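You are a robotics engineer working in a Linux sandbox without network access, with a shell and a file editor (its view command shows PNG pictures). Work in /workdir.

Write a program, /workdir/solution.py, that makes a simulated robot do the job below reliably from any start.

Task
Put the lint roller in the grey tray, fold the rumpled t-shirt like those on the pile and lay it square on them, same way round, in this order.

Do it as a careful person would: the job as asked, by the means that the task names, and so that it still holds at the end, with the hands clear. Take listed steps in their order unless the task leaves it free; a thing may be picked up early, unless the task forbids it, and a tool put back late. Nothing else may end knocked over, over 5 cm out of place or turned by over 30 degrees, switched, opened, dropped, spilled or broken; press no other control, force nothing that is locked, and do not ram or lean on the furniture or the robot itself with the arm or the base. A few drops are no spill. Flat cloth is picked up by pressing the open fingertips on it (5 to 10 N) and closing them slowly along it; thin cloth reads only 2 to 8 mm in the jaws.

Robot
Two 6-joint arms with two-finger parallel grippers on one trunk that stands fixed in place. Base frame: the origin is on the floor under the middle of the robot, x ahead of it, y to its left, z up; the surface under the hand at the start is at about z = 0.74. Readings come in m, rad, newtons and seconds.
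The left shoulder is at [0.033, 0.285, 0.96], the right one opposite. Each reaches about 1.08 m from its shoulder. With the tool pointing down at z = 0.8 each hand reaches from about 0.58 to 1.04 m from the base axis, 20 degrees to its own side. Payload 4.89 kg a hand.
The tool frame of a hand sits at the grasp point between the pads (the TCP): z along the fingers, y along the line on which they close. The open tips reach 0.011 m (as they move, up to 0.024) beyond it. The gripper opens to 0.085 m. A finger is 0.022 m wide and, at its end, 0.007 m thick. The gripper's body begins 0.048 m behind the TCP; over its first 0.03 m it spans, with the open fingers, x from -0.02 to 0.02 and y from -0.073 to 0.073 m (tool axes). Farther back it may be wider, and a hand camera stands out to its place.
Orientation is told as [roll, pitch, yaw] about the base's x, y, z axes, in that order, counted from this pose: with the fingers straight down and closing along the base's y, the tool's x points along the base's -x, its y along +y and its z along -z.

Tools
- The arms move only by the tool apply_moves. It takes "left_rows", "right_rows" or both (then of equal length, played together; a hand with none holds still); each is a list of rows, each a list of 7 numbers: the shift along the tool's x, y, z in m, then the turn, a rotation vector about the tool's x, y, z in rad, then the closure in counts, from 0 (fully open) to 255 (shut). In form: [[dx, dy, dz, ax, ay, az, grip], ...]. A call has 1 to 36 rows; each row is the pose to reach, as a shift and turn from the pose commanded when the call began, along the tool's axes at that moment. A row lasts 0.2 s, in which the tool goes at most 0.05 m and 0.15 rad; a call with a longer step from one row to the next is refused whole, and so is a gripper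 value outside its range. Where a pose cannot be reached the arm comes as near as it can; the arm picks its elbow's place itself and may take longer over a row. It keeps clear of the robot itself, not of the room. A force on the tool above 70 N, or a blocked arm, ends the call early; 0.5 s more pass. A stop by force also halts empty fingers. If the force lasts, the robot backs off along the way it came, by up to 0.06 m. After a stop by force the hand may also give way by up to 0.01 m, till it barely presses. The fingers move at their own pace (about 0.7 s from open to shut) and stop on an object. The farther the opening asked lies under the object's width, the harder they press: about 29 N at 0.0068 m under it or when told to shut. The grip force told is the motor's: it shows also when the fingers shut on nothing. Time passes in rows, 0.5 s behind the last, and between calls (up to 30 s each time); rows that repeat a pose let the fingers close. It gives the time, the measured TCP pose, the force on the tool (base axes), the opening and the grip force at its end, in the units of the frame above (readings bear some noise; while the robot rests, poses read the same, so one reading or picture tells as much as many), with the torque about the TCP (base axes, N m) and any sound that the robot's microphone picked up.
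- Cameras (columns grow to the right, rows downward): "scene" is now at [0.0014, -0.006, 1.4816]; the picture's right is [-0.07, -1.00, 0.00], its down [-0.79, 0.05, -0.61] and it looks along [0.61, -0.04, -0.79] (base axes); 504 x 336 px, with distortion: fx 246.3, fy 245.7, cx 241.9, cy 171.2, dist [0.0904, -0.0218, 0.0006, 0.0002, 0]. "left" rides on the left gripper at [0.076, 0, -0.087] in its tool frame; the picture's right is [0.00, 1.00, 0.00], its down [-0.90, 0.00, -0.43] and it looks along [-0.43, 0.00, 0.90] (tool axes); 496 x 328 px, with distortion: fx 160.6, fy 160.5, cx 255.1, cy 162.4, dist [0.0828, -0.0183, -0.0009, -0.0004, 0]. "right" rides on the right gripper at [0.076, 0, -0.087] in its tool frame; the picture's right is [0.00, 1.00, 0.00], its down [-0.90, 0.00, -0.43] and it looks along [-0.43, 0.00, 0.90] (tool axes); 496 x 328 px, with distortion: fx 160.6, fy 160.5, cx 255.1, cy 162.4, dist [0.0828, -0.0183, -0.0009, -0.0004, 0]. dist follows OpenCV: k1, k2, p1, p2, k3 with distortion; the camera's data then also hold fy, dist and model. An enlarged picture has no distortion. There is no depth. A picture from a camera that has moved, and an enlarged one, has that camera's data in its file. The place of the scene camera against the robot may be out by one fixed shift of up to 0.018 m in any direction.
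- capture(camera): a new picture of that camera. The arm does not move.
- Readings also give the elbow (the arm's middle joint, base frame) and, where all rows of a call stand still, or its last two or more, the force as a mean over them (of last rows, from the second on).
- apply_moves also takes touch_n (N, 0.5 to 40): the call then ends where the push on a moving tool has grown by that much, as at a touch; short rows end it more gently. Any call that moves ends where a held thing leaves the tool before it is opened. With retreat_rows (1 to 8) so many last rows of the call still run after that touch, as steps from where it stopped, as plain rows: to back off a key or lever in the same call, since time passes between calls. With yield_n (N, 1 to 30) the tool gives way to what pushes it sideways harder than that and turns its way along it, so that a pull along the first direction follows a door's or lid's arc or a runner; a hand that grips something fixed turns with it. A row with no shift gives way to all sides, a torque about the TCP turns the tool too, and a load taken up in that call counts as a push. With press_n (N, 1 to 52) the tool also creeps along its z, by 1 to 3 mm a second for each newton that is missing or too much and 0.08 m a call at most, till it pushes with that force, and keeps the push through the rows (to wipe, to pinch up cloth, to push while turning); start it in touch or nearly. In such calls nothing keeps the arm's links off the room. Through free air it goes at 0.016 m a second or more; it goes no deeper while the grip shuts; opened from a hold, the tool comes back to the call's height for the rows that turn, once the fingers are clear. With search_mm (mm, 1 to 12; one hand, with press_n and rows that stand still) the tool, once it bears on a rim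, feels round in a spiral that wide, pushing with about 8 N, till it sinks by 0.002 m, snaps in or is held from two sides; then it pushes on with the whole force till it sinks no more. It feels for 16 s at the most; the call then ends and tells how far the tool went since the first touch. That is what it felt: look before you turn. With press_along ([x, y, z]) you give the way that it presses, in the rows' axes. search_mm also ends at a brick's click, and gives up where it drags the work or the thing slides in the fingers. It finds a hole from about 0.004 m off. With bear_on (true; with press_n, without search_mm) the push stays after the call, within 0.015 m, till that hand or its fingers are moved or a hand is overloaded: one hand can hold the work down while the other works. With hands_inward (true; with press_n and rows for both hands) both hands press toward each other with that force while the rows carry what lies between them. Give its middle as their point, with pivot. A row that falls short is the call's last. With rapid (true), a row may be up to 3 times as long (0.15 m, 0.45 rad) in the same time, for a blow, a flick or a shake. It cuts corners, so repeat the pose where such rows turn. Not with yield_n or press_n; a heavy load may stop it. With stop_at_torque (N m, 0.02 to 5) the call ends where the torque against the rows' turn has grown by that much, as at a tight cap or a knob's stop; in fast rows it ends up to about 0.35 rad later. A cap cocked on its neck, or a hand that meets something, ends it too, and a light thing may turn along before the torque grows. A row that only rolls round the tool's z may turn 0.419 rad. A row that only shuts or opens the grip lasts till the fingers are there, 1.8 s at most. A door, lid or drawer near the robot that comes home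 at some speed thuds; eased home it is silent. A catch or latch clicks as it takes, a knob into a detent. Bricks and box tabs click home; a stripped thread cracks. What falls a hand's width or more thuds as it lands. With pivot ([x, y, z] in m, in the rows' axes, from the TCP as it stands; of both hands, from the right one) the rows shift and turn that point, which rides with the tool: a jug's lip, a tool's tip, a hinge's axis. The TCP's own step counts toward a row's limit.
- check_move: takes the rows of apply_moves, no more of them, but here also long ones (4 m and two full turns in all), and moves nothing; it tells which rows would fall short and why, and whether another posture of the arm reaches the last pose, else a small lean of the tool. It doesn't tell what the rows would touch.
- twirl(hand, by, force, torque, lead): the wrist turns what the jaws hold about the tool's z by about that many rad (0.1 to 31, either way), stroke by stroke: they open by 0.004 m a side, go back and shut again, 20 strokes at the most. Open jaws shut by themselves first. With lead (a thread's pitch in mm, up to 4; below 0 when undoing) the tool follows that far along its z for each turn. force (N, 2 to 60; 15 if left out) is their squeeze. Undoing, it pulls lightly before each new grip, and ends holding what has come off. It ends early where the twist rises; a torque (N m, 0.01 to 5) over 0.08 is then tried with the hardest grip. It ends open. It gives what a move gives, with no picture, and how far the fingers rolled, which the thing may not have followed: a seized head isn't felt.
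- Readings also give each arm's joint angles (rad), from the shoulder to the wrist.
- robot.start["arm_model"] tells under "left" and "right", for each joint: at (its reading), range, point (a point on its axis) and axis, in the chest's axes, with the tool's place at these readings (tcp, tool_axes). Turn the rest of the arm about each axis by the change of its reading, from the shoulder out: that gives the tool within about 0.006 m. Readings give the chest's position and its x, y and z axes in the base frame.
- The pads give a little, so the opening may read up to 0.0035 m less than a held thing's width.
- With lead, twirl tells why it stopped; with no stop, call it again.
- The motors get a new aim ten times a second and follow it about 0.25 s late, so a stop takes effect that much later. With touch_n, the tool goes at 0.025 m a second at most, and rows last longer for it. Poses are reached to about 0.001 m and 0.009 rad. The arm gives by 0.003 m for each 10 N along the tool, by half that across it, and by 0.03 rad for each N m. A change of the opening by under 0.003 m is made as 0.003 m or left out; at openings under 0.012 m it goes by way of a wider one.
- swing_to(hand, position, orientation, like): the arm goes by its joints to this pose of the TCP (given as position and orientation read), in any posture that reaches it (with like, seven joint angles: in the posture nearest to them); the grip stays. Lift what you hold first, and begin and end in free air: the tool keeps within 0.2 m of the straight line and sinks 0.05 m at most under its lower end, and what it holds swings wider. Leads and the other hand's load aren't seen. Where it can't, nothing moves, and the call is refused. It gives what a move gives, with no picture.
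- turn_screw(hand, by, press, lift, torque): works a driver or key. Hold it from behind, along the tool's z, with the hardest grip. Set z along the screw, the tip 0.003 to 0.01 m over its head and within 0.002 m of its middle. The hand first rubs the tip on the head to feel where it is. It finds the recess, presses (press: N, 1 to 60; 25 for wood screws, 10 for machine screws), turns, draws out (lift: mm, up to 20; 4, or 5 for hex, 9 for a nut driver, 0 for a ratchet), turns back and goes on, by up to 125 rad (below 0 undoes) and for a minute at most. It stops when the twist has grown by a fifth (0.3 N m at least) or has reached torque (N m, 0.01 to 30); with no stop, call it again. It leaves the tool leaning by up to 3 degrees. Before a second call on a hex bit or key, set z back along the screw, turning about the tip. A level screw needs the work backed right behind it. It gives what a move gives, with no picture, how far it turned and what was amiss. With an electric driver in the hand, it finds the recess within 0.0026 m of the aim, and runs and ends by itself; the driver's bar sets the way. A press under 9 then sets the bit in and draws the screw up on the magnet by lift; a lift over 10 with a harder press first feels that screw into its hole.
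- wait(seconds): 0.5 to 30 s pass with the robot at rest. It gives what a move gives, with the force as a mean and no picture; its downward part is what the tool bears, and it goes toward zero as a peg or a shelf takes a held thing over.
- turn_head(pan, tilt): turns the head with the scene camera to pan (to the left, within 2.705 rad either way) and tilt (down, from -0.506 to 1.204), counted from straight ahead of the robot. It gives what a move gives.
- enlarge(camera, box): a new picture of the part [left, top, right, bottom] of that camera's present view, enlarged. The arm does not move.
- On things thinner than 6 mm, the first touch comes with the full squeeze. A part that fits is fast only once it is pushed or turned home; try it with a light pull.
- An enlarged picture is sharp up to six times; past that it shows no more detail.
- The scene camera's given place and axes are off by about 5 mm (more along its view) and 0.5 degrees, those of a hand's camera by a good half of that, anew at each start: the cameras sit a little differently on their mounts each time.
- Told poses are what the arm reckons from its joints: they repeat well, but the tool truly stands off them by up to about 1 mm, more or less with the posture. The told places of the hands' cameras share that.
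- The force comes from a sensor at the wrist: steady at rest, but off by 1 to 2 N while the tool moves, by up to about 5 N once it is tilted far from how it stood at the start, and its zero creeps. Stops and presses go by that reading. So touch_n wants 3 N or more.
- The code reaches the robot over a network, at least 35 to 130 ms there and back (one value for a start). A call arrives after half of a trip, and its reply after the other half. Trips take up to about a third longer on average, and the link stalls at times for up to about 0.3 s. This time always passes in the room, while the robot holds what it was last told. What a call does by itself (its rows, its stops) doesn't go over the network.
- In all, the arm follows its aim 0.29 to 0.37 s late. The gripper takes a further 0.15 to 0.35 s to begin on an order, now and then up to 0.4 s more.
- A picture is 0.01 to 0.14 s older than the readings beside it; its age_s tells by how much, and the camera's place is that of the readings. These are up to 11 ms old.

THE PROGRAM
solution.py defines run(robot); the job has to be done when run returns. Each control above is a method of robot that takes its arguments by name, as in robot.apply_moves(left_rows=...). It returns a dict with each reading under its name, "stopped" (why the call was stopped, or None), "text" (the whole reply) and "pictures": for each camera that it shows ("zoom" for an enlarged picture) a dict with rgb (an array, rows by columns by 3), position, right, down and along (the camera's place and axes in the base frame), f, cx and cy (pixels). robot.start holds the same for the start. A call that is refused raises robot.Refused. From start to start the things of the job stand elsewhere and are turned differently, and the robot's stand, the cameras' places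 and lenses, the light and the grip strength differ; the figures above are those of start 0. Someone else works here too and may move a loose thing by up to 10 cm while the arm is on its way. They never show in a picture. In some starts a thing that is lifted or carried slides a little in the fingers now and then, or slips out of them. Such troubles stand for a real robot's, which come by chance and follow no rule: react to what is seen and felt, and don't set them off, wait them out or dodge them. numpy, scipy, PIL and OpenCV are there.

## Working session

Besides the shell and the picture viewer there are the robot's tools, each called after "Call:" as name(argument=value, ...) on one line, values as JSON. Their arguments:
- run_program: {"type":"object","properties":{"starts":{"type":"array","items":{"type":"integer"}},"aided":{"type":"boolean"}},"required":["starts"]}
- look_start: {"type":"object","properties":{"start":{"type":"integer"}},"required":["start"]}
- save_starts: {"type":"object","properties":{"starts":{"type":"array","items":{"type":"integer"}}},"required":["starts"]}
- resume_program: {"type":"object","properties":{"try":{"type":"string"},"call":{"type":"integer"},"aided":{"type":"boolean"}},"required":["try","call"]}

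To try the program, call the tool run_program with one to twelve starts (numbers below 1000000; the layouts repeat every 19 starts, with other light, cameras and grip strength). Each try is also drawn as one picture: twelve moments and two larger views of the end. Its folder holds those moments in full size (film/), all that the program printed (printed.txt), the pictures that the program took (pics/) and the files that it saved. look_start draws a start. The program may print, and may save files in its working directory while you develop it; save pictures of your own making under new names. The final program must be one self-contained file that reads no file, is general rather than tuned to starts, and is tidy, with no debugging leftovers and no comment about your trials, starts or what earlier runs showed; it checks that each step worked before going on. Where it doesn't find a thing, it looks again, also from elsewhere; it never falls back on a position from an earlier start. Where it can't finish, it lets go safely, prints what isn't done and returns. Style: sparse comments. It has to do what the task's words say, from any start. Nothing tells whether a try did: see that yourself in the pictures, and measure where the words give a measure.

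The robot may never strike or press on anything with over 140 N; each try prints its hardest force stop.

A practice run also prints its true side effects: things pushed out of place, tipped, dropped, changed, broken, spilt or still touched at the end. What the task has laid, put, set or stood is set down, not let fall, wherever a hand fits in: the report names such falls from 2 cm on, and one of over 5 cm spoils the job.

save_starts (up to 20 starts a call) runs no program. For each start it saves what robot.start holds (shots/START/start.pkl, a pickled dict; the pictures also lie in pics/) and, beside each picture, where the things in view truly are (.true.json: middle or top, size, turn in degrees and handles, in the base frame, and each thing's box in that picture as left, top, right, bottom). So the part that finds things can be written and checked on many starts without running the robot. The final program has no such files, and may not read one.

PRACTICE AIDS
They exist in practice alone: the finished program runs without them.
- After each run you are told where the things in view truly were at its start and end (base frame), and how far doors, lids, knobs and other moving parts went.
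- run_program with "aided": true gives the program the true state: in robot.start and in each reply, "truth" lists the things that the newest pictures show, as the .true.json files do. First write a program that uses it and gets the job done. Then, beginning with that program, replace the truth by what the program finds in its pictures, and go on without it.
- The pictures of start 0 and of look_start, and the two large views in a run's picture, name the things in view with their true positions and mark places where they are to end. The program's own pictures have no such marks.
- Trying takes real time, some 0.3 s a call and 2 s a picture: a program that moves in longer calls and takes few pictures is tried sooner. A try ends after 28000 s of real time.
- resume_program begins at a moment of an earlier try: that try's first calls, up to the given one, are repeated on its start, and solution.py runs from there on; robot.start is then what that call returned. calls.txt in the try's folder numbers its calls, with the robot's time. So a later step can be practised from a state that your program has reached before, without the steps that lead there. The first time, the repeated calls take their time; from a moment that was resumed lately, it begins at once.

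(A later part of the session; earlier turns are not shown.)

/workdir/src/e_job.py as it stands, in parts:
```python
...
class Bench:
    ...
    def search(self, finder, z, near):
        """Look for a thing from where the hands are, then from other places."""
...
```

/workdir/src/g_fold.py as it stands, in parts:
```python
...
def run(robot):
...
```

```bash
cd /workdir && cp -r src old/src_020 && for s in 193 195 197 207; do echo == $s; grep -E '^# (state|turn|open|halve|halved|goal|true|laid|pat|OUT|TROUBLE|NOT|end)' runs/020_start$s/log.txt | cut -c1-420; done
```

```text
== 193
# state None [0.013 False] False 0
# TROUBLE the right hand does not hold the shirt
# state None [0.008 False] False 0
# state [[0.700 -0.200] -134.1 0.566] [0.001 True] False 0
# halved [0.700 -0.200] [-134.1 -177.8] 0.396 0.006 [0.000 0.000] [-0.132 -0.108]
# turn 0.200 [-0.006 -0.002] [0.002 -0.016]
# state [[0.775 -0.278] -91.42 0.812] [0.003 False] False 1
# turn 0.330 [-0.006 -0.010] [0.082 -0.004]
# state [[0.698 -0.251] -93.46 0.931] [0.003 True] True 2
# halved [0.698 -0.251] [-93.46 -90.41] 0.641 0.002 [0.231 0.208] [-0.182 0.043]
# open [0.227 -0.230] [-0.184 0.034] [-0.624 -0.643 -0.660]
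# halve [[0.517 0.097] [0.916 0.074]] -93.22 [0.638 0.313] -90 1.000
# state [[0.643 -0.020] -88.42 0.500] [0.002 True] False 2
# halved [0.643 -0.020] [-88.42 -90.44] 0.365 0.001 [0.231 0.253] [-0.198 0.021]
# goal [0.652 -0.250] 0.360
# true {name:blue work t-shirt, centre:[0.636 -0.257 0.791], corners:[[0.477 -0.369 0.806] [0.798 -0.410 0.796] [0.813 -0.122 0.789] [0.489 -0.107 0.796]], top_z:0.824, own_corners:[[0.752 -0.194 0.794] [0.744 -0.303 0.783] [0.703 -0.230 0.780] [0.672 -0.294 0.793]], lies_open:0.300, neck:[0.822 -0.258 0.781]} [[[0.655 -0.249 0.769] -94] [[0.671 -0.257 0.749] -95]]
# laid [0.003 -0.006] 0.365 0.289 -0.480 edges [0.010 0.014] proud 0.006 0.018 collar 0.010 print [-0.010 0.030] 72.44
# end real 5963 cpu 8.274
== 195
# state None [0.015 False] False 0
# state [[0.654 0.145] 137.6 0.688] [0.002 True] False 0
# halved [0.654 0.145] [137.6 181] 0.485 0.001 [0.000 0.000] [-0.124 0.159]
# turn 0.200 [-0.010 0.002] [0.030 -0.000]
# state [[0.806 0.265] 90.44 0.897] [0.002 False] False 1
# turn 0.330 [-0.002 0.003] [0.038 -0.006]
# state [[0.733 0.225] 96.07 0.928] [0.003 True] True 2
# halved [0.733 0.225] [96.07 91.72] 0.646 0.001 [0.243 0.223] [-0.191 0.017]
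# open [0.244 -0.217] [-0.190 0.025] [-0.659 -0.646 -0.630]
# halve [[0.564 -0.124] [0.957 -0.095]] 94.14 [0.698 0.246] -90 1.000
# state [[0.699 -0.095] -88.6 0.491] [0.002 True] False 2
# halved [0.699 -0.095] [-88.6 -88.09] 0.365 0.001 [0.251 0.221] [-0.192 0.039]
# goal [0.733 -0.281] 0.680
# true {name:blue work t-shirt, centre:[0.709 -0.288 0.791], corners:[[0.543 -0.153 0.794] [0.584 -0.447 0.805] [0.871 -0.418 0.797] [0.883 -0.140 0.794]], top_z:0.832, own_corners:[[0.838 -0.248 0.782] [0.833 -0.319 0.781] [0.742 -0.261 0.780] [0.786 -0.337 0.796]], lies_open:0.290, neck:[0.894 -0.287 0.781]} [[[0.731 -0.279 0.769] -89] [[0.746 -0.279 0.749] -90]]
# laid [0.001 -0.007] 0.356 0.295 -0.047 edges [0.005 0.019] proud 0.014 0.033 collar -0.006 print [-0.008 0.039] 70.72
# end real 5180 cpu 7.824
== 197
# state None [0.015 False] False 0
# state [[0.739 0.309] 126.6 0.537] [0.002 True] False 0
# halved [0.739 0.309] [126.6 181.7] 0.424 0.005 [0.000 0.000] [-0.065 0.157]
# turn 0.200 [-0.006 0.003] [0.061 0.033]
# state [[0.773 0.372] 91.24 0.859] [0.002 False] False 1
# turn 0.330 [-0.007 0.012] [0.062 -0.011]
# state [[0.707 0.364] 96.13 0.931] [0.002 True] True 2
# halved [0.707 0.364] [96.13 89.56] 0.643 0.004 [0.167 0.254] [-0.196 0.016]
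# open [0.248 -0.220] [-0.194 0.031] [-0.654 -0.648 -0.644]
# halve [[0.532 0.015] [0.931 0.044]] 94.1 [0.650 0.384] -90 1.000
# state [[0.649 0.052] -87.9 0.472] [0.002 True] False 2
# halved [0.649 0.052] [-87.9 -87.86] 0.352 0.001 [0.260 0.224] [-0.192 0.037]
# goal [0.680 -0.165] 0.360
# true {name:blue work t-shirt, centre:[0.657 -0.178 0.792], corners:[[0.471 -0.086 0.794] [0.534 -0.328 0.795] [0.835 -0.270 0.794] [0.782 -0.003 0.791]], top_z:0.826, own_corners:[[0.795 -0.123 0.782] [0.800 -0.194 0.781] [0.678 -0.147 0.780] [0.745 -0.211 0.789]], lies_open:0.280, neck:[0.831 -0.147 0.781]} [[[0.662 -0.166 0.769] -78] [[0.674 -0.161 0.749] -80]]
# laid [0.006 -0.007] 0.357 0.284 -0.490 edges [0.010 0.014] proud 0.005 0.019 collar -0.007 print [-0.009 0.032] 69.32
# end real 4748 cpu 7.371
== 207
# state None [0.014 False] False 0
# state [[0.627 0.186] 139.4 0.659] [0.001 True] False 0
# halved [0.627 0.186] [139.4 181.4] 0.456 0.005 [0.000 0.000] [-0.124 0.146]
# turn 0.200 [-0.009 0.002] [0.023 0.003]
# state [[0.762 0.261] 89.43 0.853] [0.002 False] False 1
# turn 0.280 [-0.004 0.008] [0.057 0.011]
# TROUBLE the right hand does not hold the shirt
# state [[0.718 0.253] 93.89 0.847] [0.002 False] False 1
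# turn 0.280 [0.024 -0.036] [0.035 0.037]
# TROUBLE stopped in row 3 (right hand): the held thing left the tool; the commanded pose is now the measured one
# state [[0.706 0.253] 94.36 0.844] [0.002 False] False 1
# turn 0.280 [-0.007 0.011] [0.032 0.039]
# state [[0.697 0.276] 92.43 0.953] [0.005 True] True 2
# halved [0.697 0.276] [92.43 89.79] 0.652 0.001 [0.242 0.233] [-0.183 0.026]
# open [0.248 -0.227] [-0.183 0.030] [-0.660 -0.651 -0.642]
# halve [[0.502 -0.063] [0.902 -0.056]] 90.91 [0.644 0.279] -90 1.000
# state [[0.631 -0.053] -88.62 0.469] [0.003 True] False 2
# halved [0.631 -0.053] [-88.62 -90.32] 0.353 0.001 [0.237 0.238] [-0.195 0.031]
# goal [0.601 -0.241] 0.320
# true {name:blue work t-shirt, centre:[0.585 -0.249 0.792], corners:[[0.422 -0.119 0.787] [0.431 -0.366 0.807] [0.746 -0.385 0.786] [0.751 -0.106 0.791]], top_z:0.823, own_corners:[[0.734 -0.213 0.786] [0.735 -0.287 0.781] [0.611 -0.217 0.780] [0.641 -0.300 0.788]], lies_open:0.280, neck:[0.764 -0.240 0.781]} [[[0.606 -0.241 0.769] -90] [[0.621 -0.242 0.749] -91]]
# laid [-0.002 -0.003] 0.351 0.281 -0.660 edges [0.003 0.008] proud 0.004 0.012 collar 0.002 print [-0.020 0.035] 69.44
# end real 6208 cpu 9.046
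```

```bash
cd /workdir && for s in 190 191 192 196 199 202 204 205; do echo == $s; grep -E '^# (state|turn|open|halve|halved|goal|true|laid|pat|OUT|TROUBLE|NOT|end)' runs/020_start$s/log.txt | cut -c1-200 | uniq | head -34; done
```

```text
== 190
# state None [0.014 False] False 0
# TROUBLE stopped in row 8 (right hand): the held thing left the tool; the commanded pose is now the measured one
# state None [0.009 False] False 0
# state None [0.006 False] False 0
# state [[0.648 -0.312] -136.6 0.544] [0.002 False] False 0
# turn 0.330 [-0.013 -0.003] [-0.031 0.013]
# NOT DONE the shirt is not folded on the pile Traceback (most recent call last):
# end real 6618 cpu 6.862
== 191
# TROUBLE the lint roller is no longer there
# state None [0.012 False] False 0
# state [[0.740 0.100] 135.3 0.650] [0.001 True] False 0
# halved [0.740 0.100] [135.3 181.2] 0.482 0.003 [0.000 0.000] [-0.125 0.149]
# turn 0.200 [-0.001 0.000] [0.032 0.003]
# state [[0.859 0.209] 89.23 0.916] [0.001 False] False 1
# turn 0.270 [-0.004 0.007] [0.053 0.003]
# state [[0.792 0.196] 90.4 0.997] [0.002 True] True 2
# halved [0.792 0.196] [90.4 93.67] 0.664 0.004 [0.270 0.201] [-0.184 0.036]
# open [0.231 -0.240] [-0.186 0.025] [-0.663 -0.661 -0.678]
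# halve [[0.594 -0.139] [0.994 -0.136]] 90.4 [0.742 0.203] -90 1.000
# state [[0.725 -0.118] -92.27 0.435] [0.004 True] False 2
# halved [0.725 -0.118] [-92.27 -92.24] 0.344 0.001 [0.244 0.174] [-0.207 0.033]
# goal [0.768 -0.309] 0.840
# TROUBLE the pile is not in sight
# state None [0.005 True] False 2
# NOT DONE the shirt is not folded on the pile Traceback (most recent call last):
# NOT DONE the pile is not back in its place Traceback (most recent call last):
# end real 6124 cpu 13.08
== 192
# state None [0.015 False] False 0
# state [[0.645 0.065] -132.6 0.537] [0.001 False] False 0
# turn 0.280 [-0.015 -0.005] [-0.077 -0.010]
# state [[0.684 -0.008] -87.65 0.866] [0.004 True] True 1
# halved [0.684 -0.008] [-87.65 -84.04] 0.628 0.003 [0.261 0.141] [-0.185 0.042]
# open [0.230 -0.209] [-0.188 0.030] [-0.584 -0.631 -0.642]
# halve [[0.477 0.317] [0.871 0.334]] -87.65 [0.695 0.318] -90 1.000
# TROUBLE a move fell short
# state None [0.008 False] False 1
# TROUBLE stopped in row 16 (right hand): the held thing left the tool; the commanded pose is now the measured one
# state None [0.005 False] False 0
# NOT DONE the shirt is not folded on the pile Traceback (most recent call last):
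# end real 6739 cpu 9.106
== 196
# state None [0.015 False] False 0
# state None [0.005 False] False 0
# state None [0.007 True] False 0
# TROUBLE stopped in row 1 (left hand): the held thing left the tool; the commanded pose is now the measured one
# state None [0.006 False] False 0
# TROUBLE stopped in row 11 (left hand): the held thing left the tool; the commanded pose is now the measured one
# state None [0.010 False] False 0
# NOT DONE the shirt is not folded on the pile Traceback (most recent call last):
# end real 8041 cpu 8.977
== 199
# state None [0.014 False] False 0
# state None [0.006 False] False 0
# state [[0.627 0.045] -122.1 0.628] [0.001 False] False 0
# turn 0.280 [-0.004 -0.002] [-0.004 0.027]
# state None [0.005 True] True 1
# state [[0.612 0.051] -123.6 0.628] [0.002 False] False 0
# turn 0.280 [0.002 0.001] [-0.004 0.027]
# state [[0.670 0.026] -82.09 0.816] [0.004 True] True 1
# halved [0.670 0.026] [-82.09 -65.43] 0.599 0.035 [0.000 0.000] [-0.162 0.086]
# open [0.270 -0.165] [-0.180 0.036] [-0.351 -0.626 -0.592]
# halve [[0.464 0.336] [0.822 0.386]] -82.09 [0.641 0.371] -90 1.000
# TROUBLE a move fell short
# NOT DONE the shirt is not folded on the pile Traceback (most recent call last):
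# NOT DONE the pile is not back in its place Traceback (most recent call last):
# end real 6428 cpu 8.919
== 202
# state None [0.012 False] False 0
# state [[0.651 0.174] 138.5 0.653] [0.001 True] False 0
# halved [0.651 0.174] [138.5 180.9] 0.459 0.008 [0.000 0.000] [-0.121 0.136]
# turn 0.200 [-0.007 0.001] [0.005 -0.010]
# state None [0.006 False] False 1
# state [[0.686 0.192] 137.6 0.556] [0.003 True] False 0
# halved [0.686 0.192] [137.6 180.8] 0.396 0.005 [0.000 0.000] [-0.105 0.117]
# turn 0.200 [-0.014 0.003] [-0.035 -0.005]
# state None [0.005 False] False 1
# state [[0.647 -0.269] -139.5 0.634] [0.002 False] False 0
# turn 0.330 [-0.020 -0.004] [-0.011 0.022]
# NOT DONE the shirt is not folded on the pile Traceback (most recent call last):
# end real 6328 cpu 7.227
== 204
# state None [0.015 False] False 0
# TROUBLE stopped in row 14 (left hand): the held thing left the tool; the commanded pose is now the measured one
# state None [0.006 False] False 0
# state [[0.769 0.255] 132 0.494] [0.002 False] False 0
# turn 0.280 [-0.016 0.005] [-0.010 -0.000]
# NOT DONE the shirt is not folded on the pile Traceback (most recent call last):
# end real 6890 cpu 7.574
== 205
# state None [0.013 False] False 0
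# state [[0.620 0.357] 140.2 0.634] [0.002 True] False 0
# halved [0.620 0.357] [140.2 185.1] 0.469 0.005 [0.000 0.000] [-0.125 0.155]
# turn 0.200 [-0.003 0.001] [0.036 0.006]
# state [[0.834 0.483] 87.88 0.909] [0.001 False] False 1
# turn 0.280 [-0.003 0.006] [0.039 -0.005]
# state [[0.782 0.453] 89.79 0.991] [0.003 True] True 2
# halved [0.782 0.453] [89.79 92.92] 0.664 0.003 [0.264 0.215] [-0.186 0.051]
# open [0.236 -0.247] [-0.187 0.044] [-0.656 -0.663 -0.658]
# halve [[0.586 0.114] [0.986 0.118]] -89.37 [0.743 0.161] -90 -1.000
# state [[0.758 0.490] 86.95 0.491] [0.003 True] False 2
# halved [0.758 0.490] [86.95 87.19] 0.352 0.001 [0.243 0.242] [-0.200 0.043]
# goal [0.776 -0.073] 0.840
# TROUBLE stopped in row 24 (right hand): the held thing left the tool; the commanded pose is now the measured one
# state None [0.019 False] False 2
# NOT DONE the shirt is not folded on the pile Traceback (most recent call last):
# end real 6473 cpu 9.921
```

```bash
cd /workdir && cat dev/tops.py dev/mont.py dev/show.sh; ls runs/020_start193 | head -60; for s in 193 195 197 207; do ls runs/020_start$s/d*_pile.png | tail -4; done
```

```text
import sys,glob,cv2,numpy as np
sys.path.insert(0,'/workdir/dev'); from mont import mont
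# tops.py COLS WIDTH files: crop to the blue part
cols,w=int(sys.argv[1]),int(sys.argv[2]); ims=[]
for f in sys.argv[3:]:
    im=cv2.imread(f); b=im.astype(int); m=np.uint8((b[...,0]-b[...,2])>0.15*(b[...,0]+b[...,2]+12))
    n,l,st,c=cv2.connectedComponentsWithStats(cv2.morphologyEx(m,cv2.MORPH_OPEN,np.ones((3,3))))
    if 'top' in f and n>1:
        H,W=m.shape; k=max(range(1,n),key=lambda i: st[i,4]*(0.2 if c[i][0]>0.72*W and st[i,2]<110 else 1)); x,y=st[k,0]+st[k,2]//2,st[k,1]+st[k,3]//2
        r=max(st[k,2],st[k,3]*1.25)//2+14; im=cv2.copyMakeBorder(im,300,300,300,300,0)[300+y-int(r*.8):300+y+int(r*.8),300+x-int(r):300+x+int(r)]
    s=min(w/im.shape[1],w*.8/im.shape[0]); im=cv2.resize(im,None,fx=s,fy=s,interpolation=cv2.INTER_CUBIC)
    cv2.putText(im,f.split('start')[1].replace('.png',''),(3,14),0,0.5,(0,255,255),1); ims.append(im)
mont(ims,'/workdir/v/m.png',cols,w,int(w*.8))
import sys,cv2,numpy as np,glob,os
def mont(files,out,cols=3,w=504,h=336):
    ims=[]
    for f in files:
        im=cv2.imread(f) if isinstance(f,str) else f
        s=min(w/im.shape[1],h/im.shape[0]); im=cv2.resize(im,None,fx=s,fy=s,interpolation=cv2.INTER_CUBIC if s>1 else cv2.INTER_AREA)
        c=np.zeros((h,w,3),np.uint8); c[:min(h,im.shape[0]),:min(w,im.shape[1])]=im[:h,:w]
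        if isinstance(f,str): cv2.putText(c,os.path.basename(f)[:-4],(3,16),0,0.5,(0,255,255),1)
        ims.append(c)
    while len(ims)%cols: ims.append(ims[0]*0)
    cv2.imwrite(out,np.vstack([np.hstack(ims[i:i+cols]) for i in range(0,len(ims),cols)]))
if __name__=='__main__':
    cols=int(sys.argv[1]); w=int(sys.argv[2])
    mont(sys.argv[3:],'/workdir/v/m.png',cols,w,w*2//3)
#!/bin/bash
# show.sh RUN pattern : logs of a batch
cd /workdir; date
for d in $(ls -d runs/$1*); do echo "== $d"; grep -E "${2:-^#|!!}" $d/log.txt | cut -c1-${3:-200}; done
calls.txt
d003_survey.png
d009_pile.png
d011_tray.png
d023_tray.png
d030_tray.png
d033_top.png
d046_top.png
d056_top.png
d071_top.png
d083_top.png
d092_top.png
d110_top.png
d131_top.png
d154_top.png
d166_top.png
d170_pile.png
d177_pile.png
d197_pile.png
d204_pile.png
d207_pile.png
d210_tray.png
d217_tray.png
film
film.png
log.txt
pics
printed.txt
replies.pkl
solution.py
runs/020_start193/d177_pile.png
runs/020_start193/d197_pile.png
runs/020_start193/d204_pile.png
runs/020_start193/d207_pile.png
runs/020_start195/d143_pile.png
runs/020_start195/d150_pile.png
runs/020_start195/d171_pile.png
runs/020_start195/d178_pile.png
runs/020_start197/d134_pile.png
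runs/020_start197/d141_pile.png
runs/020_start197/d160_pile.png
runs/020_start197/d167_pile.png
runs/020_start207/d176_pile.png
runs/020_start207/d183_pile.png
runs/020_start207/d204_pile.png
runs/020_start207/d211_pile.png
```

View /workdir/runs/020_start207/film.png

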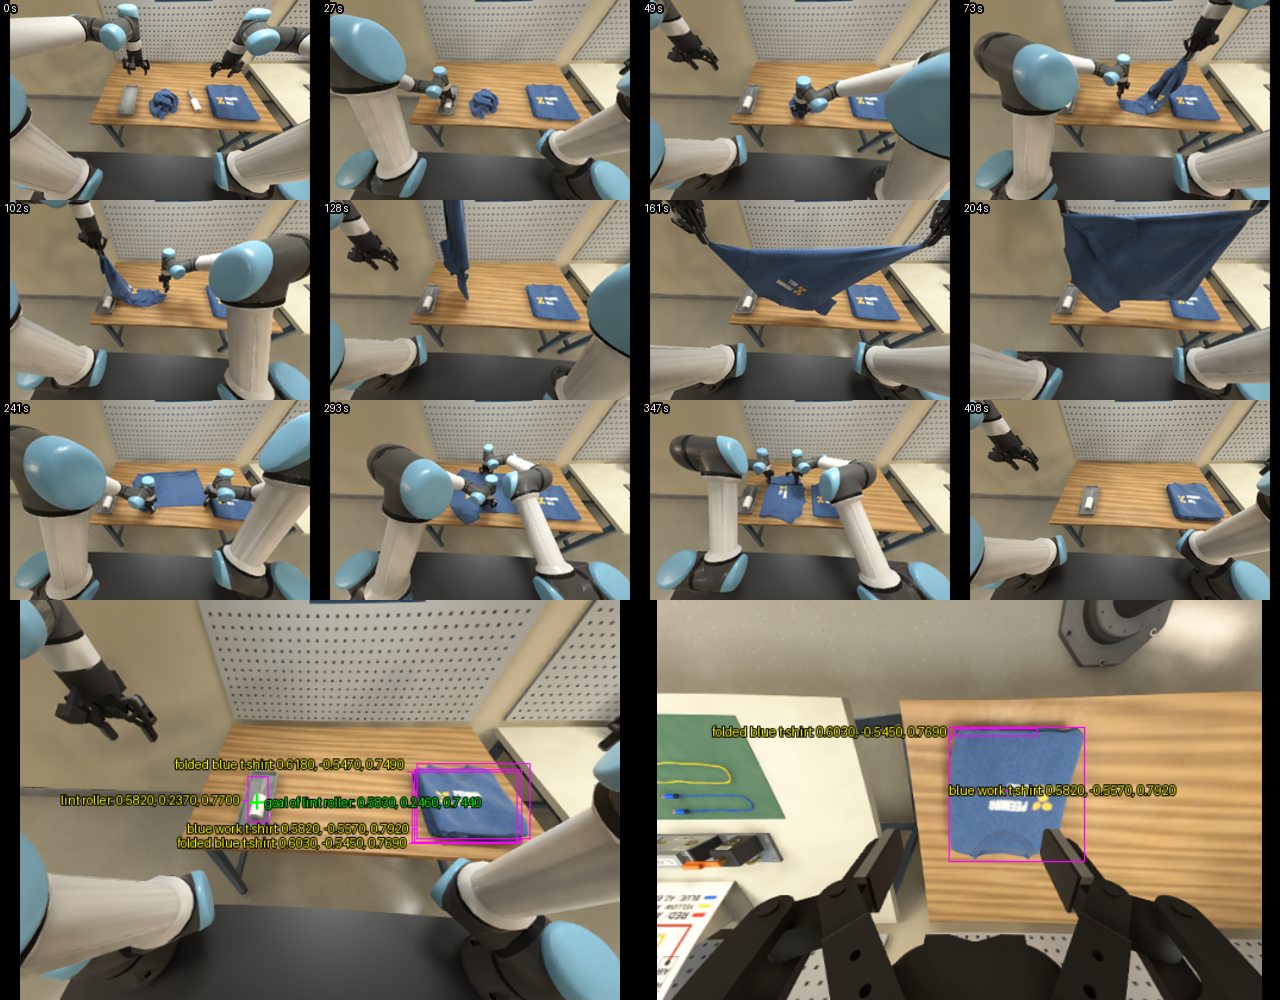

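```bash
cd /workdir && python3 dev/tops.py 4 380 runs/020_start193/d197_pile.png runs/020_start195/d171_pile.png runs/020_start197/d160_pile.png runs/020_start207/d204_pile.png runs/020_start193/d207_pile.png runs/020_start195/d178_pile.png runs/020_start197/d167_pile.png runs/020_start207/d211_pile.png runs/020_start193/d009_pile.png runs/020_start195/d009_pile.png runs/020_start197/d009_pile.png runs/020_start207/d009_pile.png
```

```text
(no output)
```

View /workdir/v/m.png

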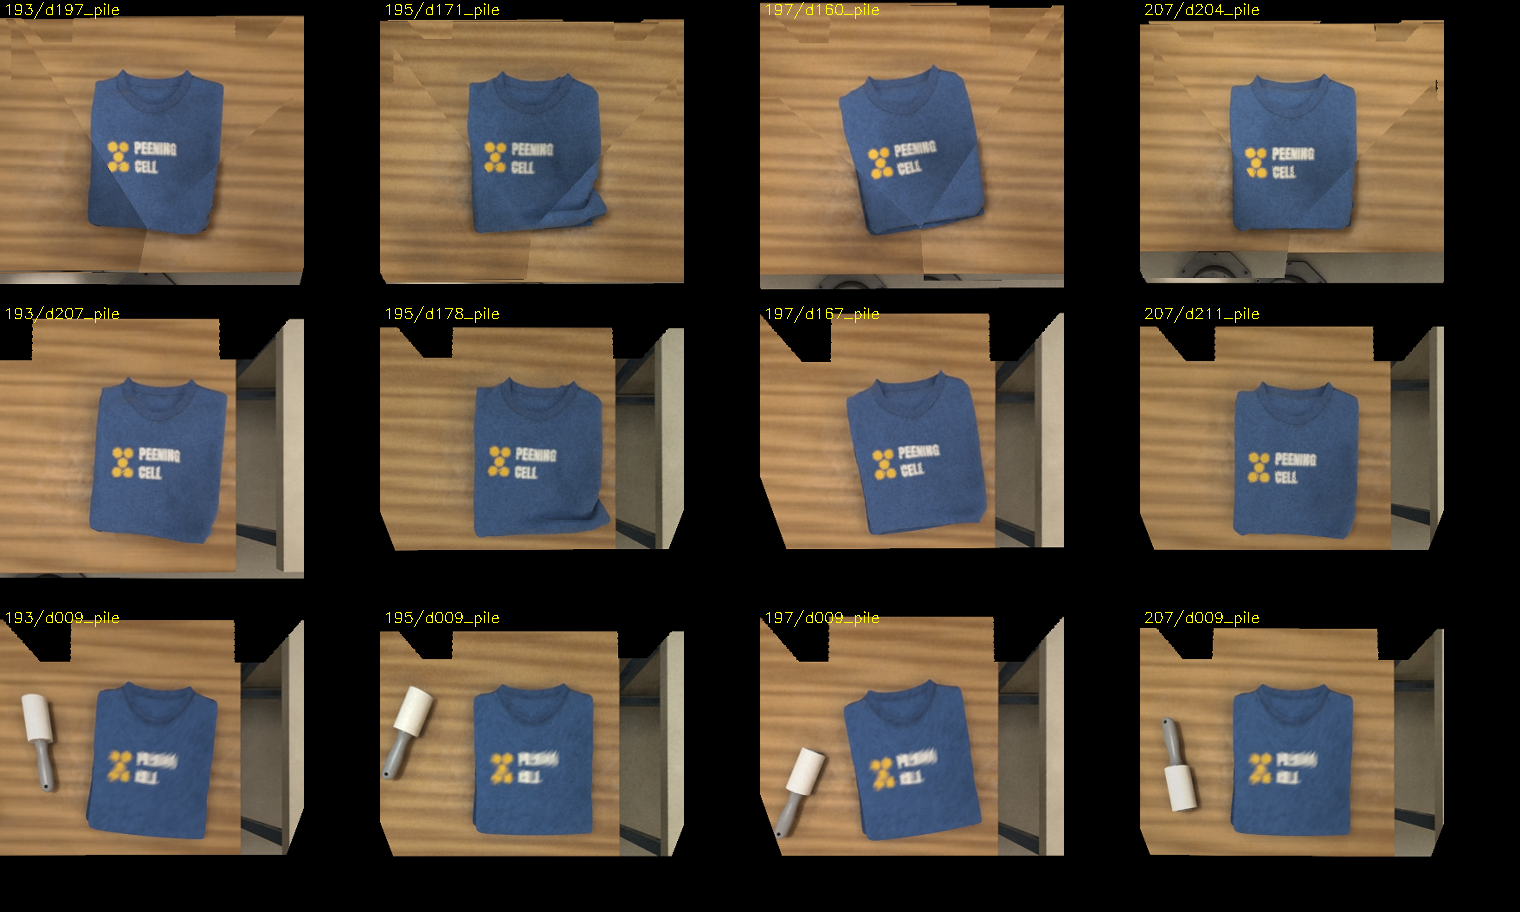

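```bash
cd /workdir && cat > dev/states.py <<'EOF'
import sys,re,glob,subprocess
# states.py RUN starts... : the pictures at each 'state'
fs=[]
for s in sys.argv[3:]:
    d=glob.glob(f'/workdir/runs/{sys.argv[2]}_start{s}')[0]; n=0; tops=sorted(glob.glob(d+'/d*_top.png')); first=True
    for l in open(d+'/log.txt'):
        if l[0].isdigit(): n=int(l.split()[0])
        if l.startswith('# state'):
            c=[t for t in tops if int(re.search(r'd(\d+)_top',t).group(1))>n]
            if c and not first: fs.append(c[0])
            first=False
subprocess.run(['python3','/workdir/dev/tops.py',sys.argv[1],str(1800//int(sys.argv[1]))]+fs)
EOF
python3 dev/states.py 5 020 190 196 199 202 204 192
```

```text
(no output)
```

View /workdir/v/m.png

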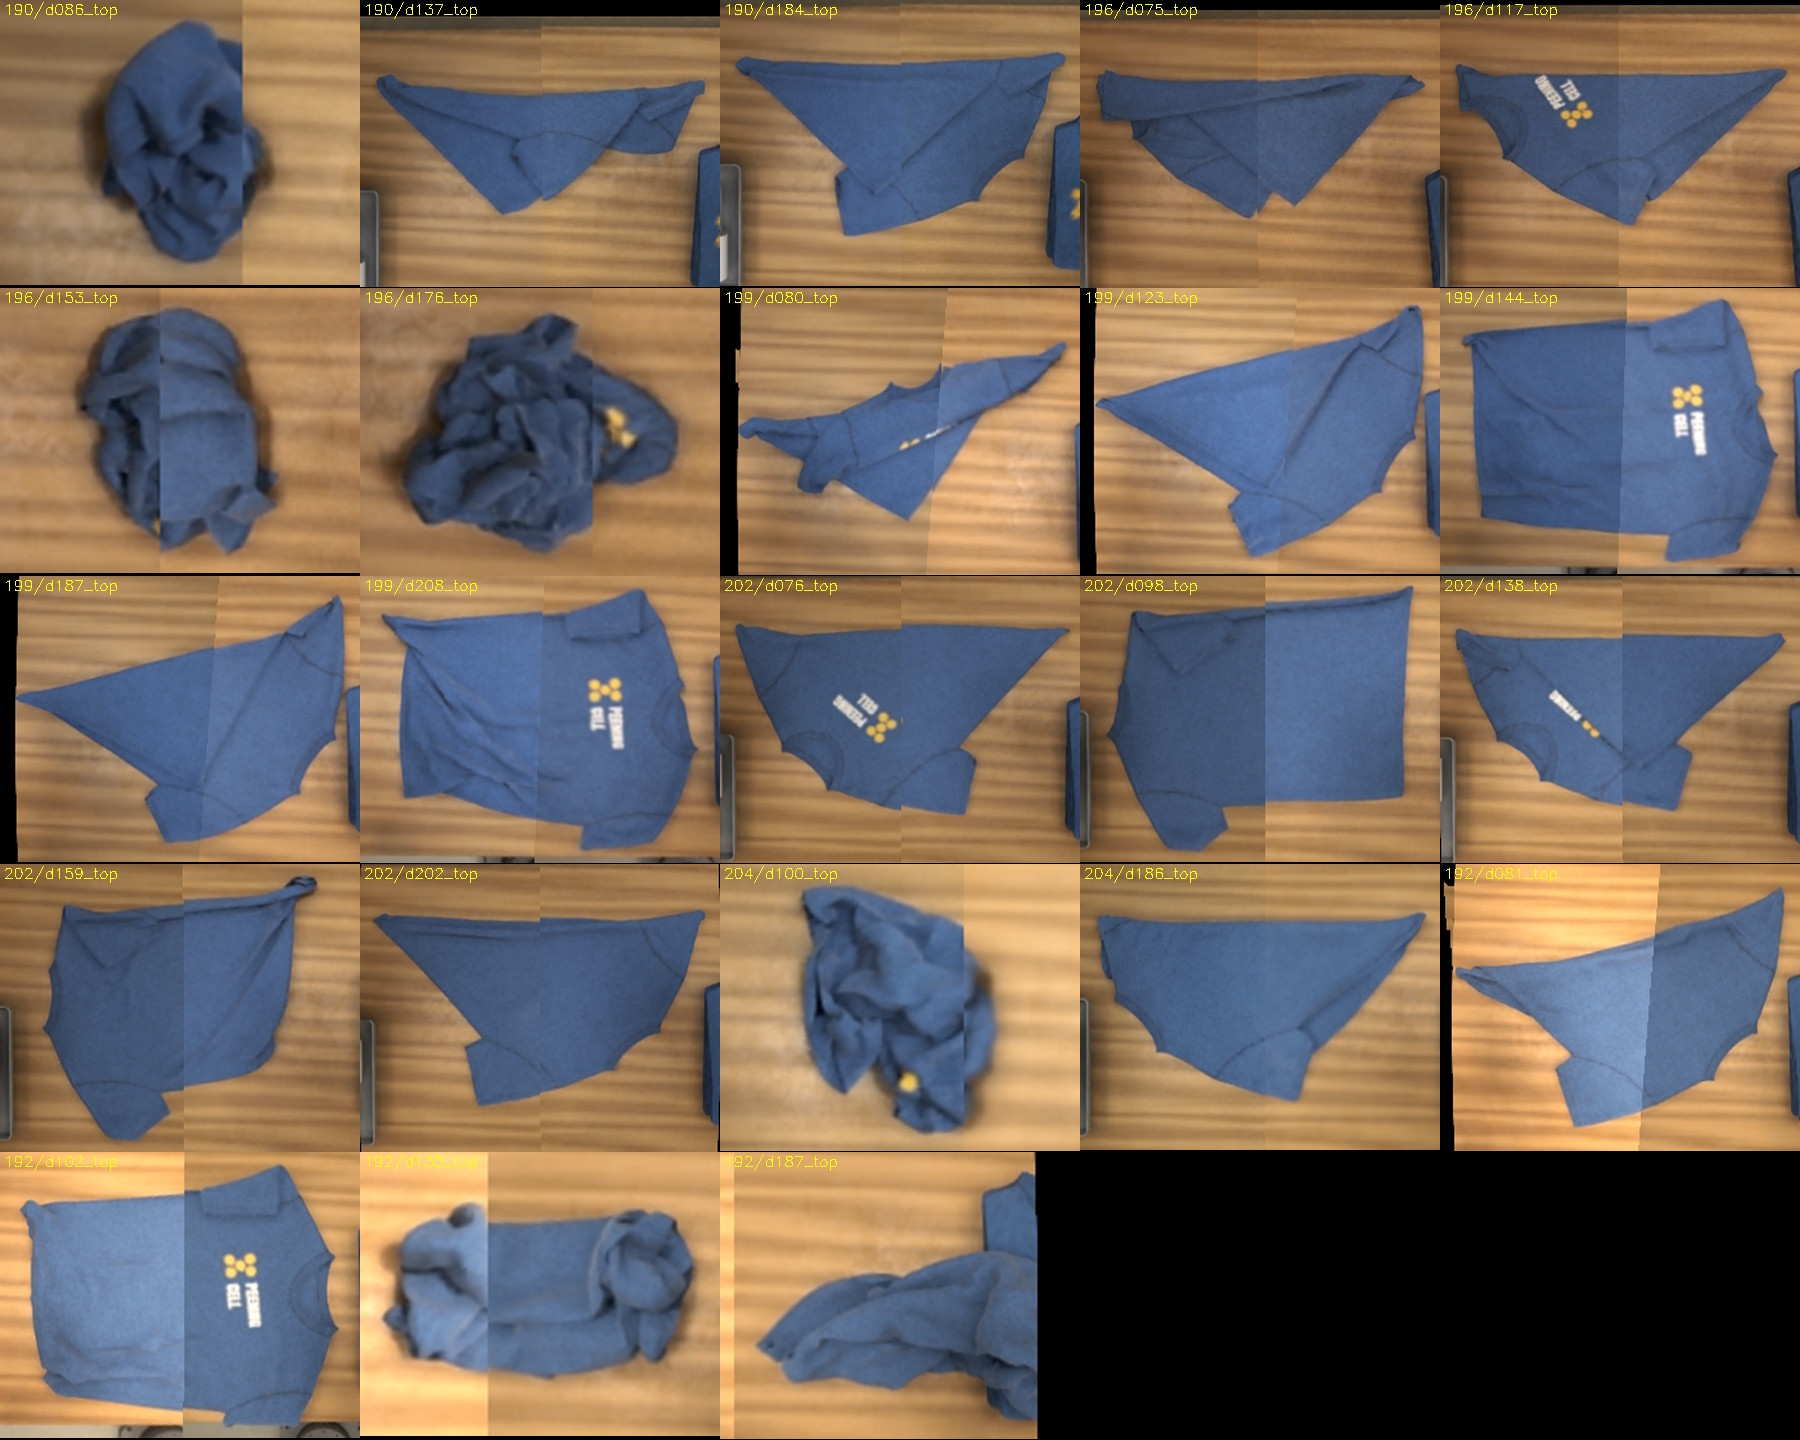

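```bash
cd /workdir && for s in 192 199; do echo == $s; grep -n -A14 '^# halve ' runs/020_start$s/log.txt | cut -c1-260; done; echo; grep -E '^# (pile|goal|tray) ' runs/020_start192/log.txt runs/020_start199/log.txt | cut -c1-220
```

```text
== 192
131:# halve [[0.477 0.317] [0.871 0.334]] -87.65 [0.695 0.318] -90 1.000
132-103 apply6 r2746 t184.4 L[0.871 0.335 0.845] F[-0.5 -0.3 0.6] o55.2 R[0.479 0.317 0.843] F[-0.1 0.1 0.4] o54.8 
133-104 apply5 r2759 t186.1 L[0.871 0.335 0.762] F[-0.5 -0.8 4.3] o55.5 R[0.479 0.317 0.763] F[-1.1 -0.3 7.6] o55.5 
134-105 apply1 r2775 t187.0 L[0.871 0.335 0.762] F[-1.5 -0.9 7.6] o55.5 R[0.479 0.317 0.763] F[-1.6 -0.9 8.5] o55.5 
135-106 apply7 r2894 t191.9 L[0.871 0.335 0.767] F[-0.6 -0.6 2.0] o4.8 R[0.480 0.318 0.768] F[0.2 0.5 0.6] o4.8 
136-# pinch {left:[[0.871 0.334] 7.000 -1.855 4.800 5.800 1.400], right:[[0.477 0.317] 8.100 -0.245 4.800 8.100 0.200]}
137-107 apply1 r2917 t192.8 L[0.871 0.335 0.779] F[-0.9 -0.7 0.2] o4.8 R[0.480 0.317 0.780] F[-0.2 0.0 -0.1] o4.8 
138-108 apply3 r2948 t194.1 L[0.872 0.334 0.819] F[-0.8 -1.2 -0.2] o4.8 R[0.480 0.318 0.820] F[0.3 0.2 -0.1] o4.8 
139-# hold {left:[4.800 6.400], right:[4.800 8.700]}
140-109 apply17 r3029 t197.3 L[0.878 0.231 1.110] F[-1.4 -1.7 -0.4] o4.8 R[0.478 0.231 1.099] F[0.1 0.7 -0.4] o4.8 
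141-   !! right hand out of reach, approached as far as the arm can: row 8 (row 8: the arm would meet the other arm; short by 0.017 m and 0.035 rad)
142-# TROUBLE a move fell short
143-110 apply7 r3075 t199.4 L[0.877 0.231 1.140] F[-5.3 -0.1 2.5] o4.8 R[0.479 0.231 1.129] F[1.4 0.0 -0.9] o4.8 
144-111 apply1 r3089 t200.3 L[0.877 0.231 1.140] F[-5.5 -0.1 2.5] o4.8 R[0.479 0.231 1.129] F[1.1 0.0 -1.0] o4.8 
145-112 apply24 r3144 t202.7 L[0.817 0.261 1.175] F[-3.7 -0.5 1.7] o4.8 R[0.517 0.196 1.174] F[-0.3 0.3 -0.8] o4.8 
== 199
290:# halve [[0.464 0.336] [0.822 0.386]] -82.09 [0.641 0.371] -90 1.000
291-209 apply6 r6073 t377.0 L[0.821 0.385 0.846] F[0.0 0.0 0.3] o55.6 R[0.464 0.337 0.846] F[0.1 -0.7 -0.6] o54.7 
292-210 apply5 r6082 t378.7 L[0.821 0.386 0.763] F[0.1 0.1 2.2] o55.6 R[0.463 0.337 0.763] F[0.8 -1.0 2.9] o54.7 
293-211 apply1 r6092 t379.6 L[0.821 0.386 0.762] F[-0.8 0.2 5.9] o56.0 R[0.463 0.337 0.763] F[0.7 -1.5 4.2] o54.7 
294-212 apply7 r6166 t385.1 L[0.821 0.386 0.767] F[0.0 -0.1 1.1] o4.9 R[0.463 0.337 0.769] F[1.4 0.2 -0.4] o4.3 
295-# pinch {left:[[0.822 0.386] 5.600 -2.940 4.900 5.800 0.800], right:[[0.464 0.336] 4.800 -2.695 4.300 9.000 0.200]}
296-213 apply1 r6179 t386.0 L[0.821 0.386 0.778] F[-0.2 -0.5 -0.2] o4.9 R[0.463 0.337 0.780] F[1.0 0.3 -0.8] o4.3 
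297-214 apply3 r6195 t387.3 L[0.821 0.385 0.818] F[0.1 0.4 -0.6] o4.9 R[0.464 0.338 0.820] F[0.8 0.0 -1.1] o4.3 
298-# hold {left:[4.900 5.300], right:[4.300 8.900]}
299-215 apply17 r6242 t390.9 L[0.824 0.221 1.154] F[0.2 -0.3 -1.0] o4.9 R[0.456 0.185 1.161] F[1.3 -0.1 -1.4] o4.3 
300-   !! left hand out of reach, approached as far as the arm can: row 10 (row 10: the arm would meet the other arm; short by 0.012 m and 0.017 rad)
301-# TROUBLE a move fell short
302-# NOT DONE the shirt is not folded on the pile Traceback (most recent call last):
303-  File "solution.py", line 1596, in attempt
304-    step()

runs/020_start192/log.txt:# pile [0.669 -0.168] 0.348 0.272 1.526 0.778 [-0.018 0.029] 73.24 [[[0.672 -0.168 0.769] -88] [[0.689 -0.162 0.749] -91]]
runs/020_start192/log.txt:# tray [[0.637 0.695] 0.300 0.126 0.000] None
runs/020_start192/log.txt:# tray [[0.635 0.695] 0.297 0.126 0.000] [[0.706 0.692] 0.108 0.054 0.000]
runs/020_start192/log.txt:# tray gap 0.004
runs/020_start192/log.txt:# tray [[0.635 0.859] 0.297 0.123 0.000] [[0.705 0.857] 0.105 0.048 0.000]
runs/020_start192/log.txt:# pile [0.674 -0.211] 0.348 0.278 2.929 0.778 [-0.018 0.033] 73.08 [[[0.677 -0.208 0.769] -87] [[0.692 -0.200 0.749] -89]]
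runs/020_start192/log.txt:# pile [0.669 -0.168] 0.348 0.270 4.290 0.778 [-0.018 0.031] 73.04 [[[0.672 -0.167 0.769] -86] [[0.687 -0.165 0.749] -88]]
runs/020_start192/log.txt:# tray [[0.635 0.859] 0.297 0.123 0.000] [[0.704 0.855] 0.105 0.051 0.000]
runs/020_start192/log.txt:# tray gap 0.004
runs/020_start192/log.txt:# tray [[0.635 0.691] 0.297 0.123 0.000] [[0.705 0.688] 0.105 0.045 0.000]
runs/020_start199/log.txt:# pile [0.640 -0.083] 0.350 0.273 1.356 0.779 [-0.018 0.029] 74.08 [[[0.645 -0.085 0.769] -88] [[0.662 -0.079 0.749] -91]]
runs/020_start199/log.txt:# tray [[0.586 0.746] 0.306 0.132 0.000] None
runs/020_start199/log.txt:# tray [[0.585 0.744] 0.303 0.135 0.000] [[0.652 0.745] 0.108 0.045 0.000]
runs/020_start199/log.txt:# tray gap 0.004
runs/020_start199/log.txt:# tray [[0.585 0.917] 0.303 0.144 0.000] [[0.652 0.921] 0.108 0.045 0.000]
runs/020_start199/log.txt:# pile [0.644 -0.158] 0.350 0.277 2.441 0.779 [-0.019 0.031] 74.24 [[[0.648 -0.159 0.769] -87] [[0.664 -0.152 0.749] -89]]
runs/020_start199/log.txt:# tray [[0.585 0.919] 0.303 0.141 0.000] [[0.652 0.921] 0.108 0.045 0.000]
runs/020_start199/log.txt:# tray gap 0.004
runs/020_start199/log.txt:# tray [[0.586 0.746] 0.306 0.138 0.000] [[0.655 0.748] 0.108 0.045 0.000]
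```

```bash
cd /workdir && for s in 190 196 204 205 193; do echo == $s; grep -B9 -E '^# TROUBLE (stopped|the right)' runs/020_start$s/log.txt | grep -v truth | cut -c1-200; done
```

```text
== 190
72 apply5 r2051 t135.9 L[0.540 0.094 0.762] F[-0.8 0.4 3.4] o50.8 
73 apply1 r2072 t136.9 L[0.540 0.094 0.762] F[-0.8 1.0 5.4] o50.8 
74 apply6 r2143 t140.1 L[0.539 0.094 0.767] F[-0.4 0.2 0.3] o5.3 
# pinch {left:[[0.539 0.094] 5.300 -2.590 5.300 9.300 0.200]}
75 apply1 r2167 t141.1 L[0.539 0.094 0.778] F[0.0 -0.4 0.1] o5.3 
76 apply3 r2199 t142.5 L[0.539 0.094 0.819] F[0.2 0.1 -0.1] o5.3 
# hold {left:[5.300 9.000]}
77 apply3 r2249 t143.9 L[0.538 0.094 0.960] F[-0.2 -0.6 -0.6] o5.3 R[0.550 -0.339 1.160] F[0.0 0.5 0.1] o3.8 
78 apply12 r2364 t146.3 L[0.446 0.214 1.168] F[0.2 0.3 -0.4] o5.3 R[0.450 -0.386 1.238] F[-0.1 0.1 0.6] o4.6 stopped in row 8 (right hand): the held thing left the tool; the commanded pose is now the 
# TROUBLE stopped in row 8 (right hand): the held thing left the tool; the commanded pose is now the measured one
== 196
140 apply6 r5312 t290.4 R[0.647 0.054 0.771] F[2.0 -0.2 1.9] o5.5 
# pinch {right:[[0.646 0.054] 9.300 0.455 5.500 8.000 2.100]}
141 apply1 r5344 t292.3 R[0.646 0.055 0.781] F[1.7 -1.1 -0.1] o5.5 
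142 apply3 r5364 t293.7 R[0.647 0.055 0.821] F[1.1 -0.5 -1.0] o5.5 
# hold {right:[5.500 7.200]}
143 apply3 r5387 t295.1 L[0.550 0.320 1.162] F[1.0 0.2 -0.3] o5.3 R[0.647 0.055 0.960] F[0.5 -0.6 -1.0] o5.3 
144 apply14 r5453 t298.7 L[0.329 0.343 1.280] F[0.7 -6.3 -0.2] o5.3 R[0.329 -0.341 1.280] F[2.0 6.3 -1.7] o5.3 
# hold {left:[5.300 5.700], right:[5.300 6.800]}
145 apply1 r5483 t299.8 L[0.331 0.355 1.280] F[0.6 0.1 0.7] o3.2 R[0.331 -0.357 1.280] F[1.4 -0.8 -1.3] o4.7 stopped in row 1 (left hand): the held thing left the tool; the commanded pose is now the m
# TROUBLE stopped in row 1 (left hand): the held thing left the tool; the commanded pose is now the measured one
--
# pinch {left:[[0.664 -0.222] 8.500 0.175 8.800 17.1 3.100]}
167 apply1 r6139 t347.9 L[0.668 -0.221 0.781] F[1.0 0.1 0.6] o8.8 
168 apply3 r6167 t350.1 L[0.667 -0.221 0.821] F[1.0 -0.1 -0.6] o8.8 
# hold {left:[8.800 16.4]}
169 apply13 r6231 t354.1 L[0.554 0.063 0.860] F[0.4 0.4 0.5] o8.8 R[0.553 -0.338 0.990] F[1.5 -1.1 -0.2] o50.0 
170 apply26 r6324 t360.8 L[0.550 -0.121 1.580] F[1.2 -1.2 -0.7] o4.5 R[0.451 -0.598 1.142] F[1.9 -1.1 -0.4] o84.0 
# hold {left:[4.500 3.700]}
# hang [0.550 -0.120 1.580] [[[0.585 -0.178 1.258] [0.573 -0.167 1.420] [0.543 -0.153 0.966] [0.642 -0.049 0.886]] [0.548 -0.058 0.910]]
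171 apply15 r6364 t363.7 L[0.550 0.172 1.303] F[1.3 0.1 1.3] o3.2 R[0.538 -0.281 1.095] F[1.1 -1.1 -0.8] o84.0 stopped in row 11 (left hand): the held thing left the tool; the commanded pose is now th
# TROUBLE stopped in row 11 (left hand): the held thing left the tool; the commanded pose is now the measured one
== 204
86 apply7 r2921 t161.5 R[0.774 0.078 0.843] F[-0.1 -0.5 -1.2] o50.8 
87 apply5 r2962 t163.2 R[0.775 0.078 0.764] F[-0.2 -2.3 8.3] o51.2 
88 apply6 r3041 t165.7 R[0.775 0.079 0.769] F[0.3 -1.1 0.3] o6.8 
# pinch {right:[[0.775 0.079] 9.500 0.525 6.800 14.1 1.500]}
89 apply1 r3078 t166.8 R[0.775 0.079 0.781] F[0.2 -0.6 -1.6] o6.4 
90 apply3 r3123 t168.1 R[0.775 0.079 0.821] F[-0.1 -0.9 -1.3] o6.4 
# hold {right:[6.400 13.2]}
91 apply3 r3184 t170.3 L[0.664 0.321 1.161] F[0.0 0.0 -0.5] o5.6 R[0.774 0.078 0.960] F[0.2 -0.9 -1.4] o6.4 
92 apply14 r3313 t173.9 L[0.543 0.309 1.280] F[0.0 -0.2 0.0] o2.8 R[0.543 -0.383 1.279] F[-0.1 -0.5 -1.9] o6.4 stopped in row 14 (left hand): the held thing left the tool; the commanded pose is now th
# TROUBLE stopped in row 14 (left hand): the held thing left the tool; the commanded pose is now the measured one
== 205
143 apply5 r4037 t249.1 L[0.615 0.419 0.764] F[-0.5 -0.4 5.6] o55.9 R[0.603 0.169 0.764] F[-1.0 -1.0 6.4] o55.9 
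144 apply6 r4146 t253.3 L[0.615 0.418 0.771] F[-0.4 -0.4 0.2] o7.6 R[0.603 0.168 0.770] F[0.5 0.7 0.9] o6.5 
# pinch {left:[[0.615 0.418] 6.700 0.985 7.600 4.100 1.300], right:[[0.602 0.168] 6.900 1.055 6.500 28.9 1.400]}
145 apply1 r4196 t255.2 L[0.615 0.419 0.771] F[0.4 -1.0 1.1] o5.9 
# tightened {left:[3.700 5.900 12.2]}
146 apply1 r4217 t256.2 L[0.615 0.419 0.782] F[-0.1 -0.5 -1.3] o5.9 R[0.603 0.168 0.782] F[-0.1 0.6 -1.3] o6.5 
147 apply3 r4238 t257.5 L[0.615 0.419 0.822] F[0.4 -0.3 -1.2] o5.9 R[0.603 0.168 0.822] F[-0.3 0.9 -0.9] o6.5 
# hold {left:[5.900 11.8], right:[6.500 28.3]}
148 apply28 r4388 t263.1 L[0.860 0.001 1.302] F[1.3 0.2 -2.5] o5.7 R[0.614 -0.012 1.310] F[-0.2 0.1 -0.7] o5.9 stopped in row 24 (right hand): the held thing left the tool; the commanded pose is now t
# TROUBLE stopped in row 24 (right hand): the held thing left the tool; the commanded pose is now the measured one
== 193
58 apply5 r1387 t101.2 R[0.692 0.114 0.763] F[-0.3 -1.1 7.6] o50.9 
59 apply6 r1467 t103.9 R[0.691 0.114 0.768] F[0.4 0.1 0.5] o6.1 
# pinch {right:[[0.691 0.115] 8.200 0.070 6.100 11 1.100]}
60 apply1 r1494 t104.8 R[0.691 0.114 0.779] F[-0.5 -0.1 -0.9] o6.1 
61 apply3 r1536 t106.0 R[0.691 0.114 0.819] F[0.5 0.2 -1.1] o6.1 
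# hold {right:[6.100 11.4]}
62 apply3 r1604 t108.1 L[0.561 0.321 1.163] F[-0.7 -0.2 -0.5] o5.3 R[0.691 0.115 0.959] F[0.0 -0.7 -1.0] o6.1 
63 apply14 r1730 t111.6 L[0.440 0.390 1.281] F[0.5 -2.2 -0.8] o5.3 R[0.441 -0.299 1.279] F[0.0 1.6 -0.9] o3.0 
# hold {left:[5.300 6.800], right:[3.000 0.800]}
# TROUBLE the right hand does not hold the shirt
```

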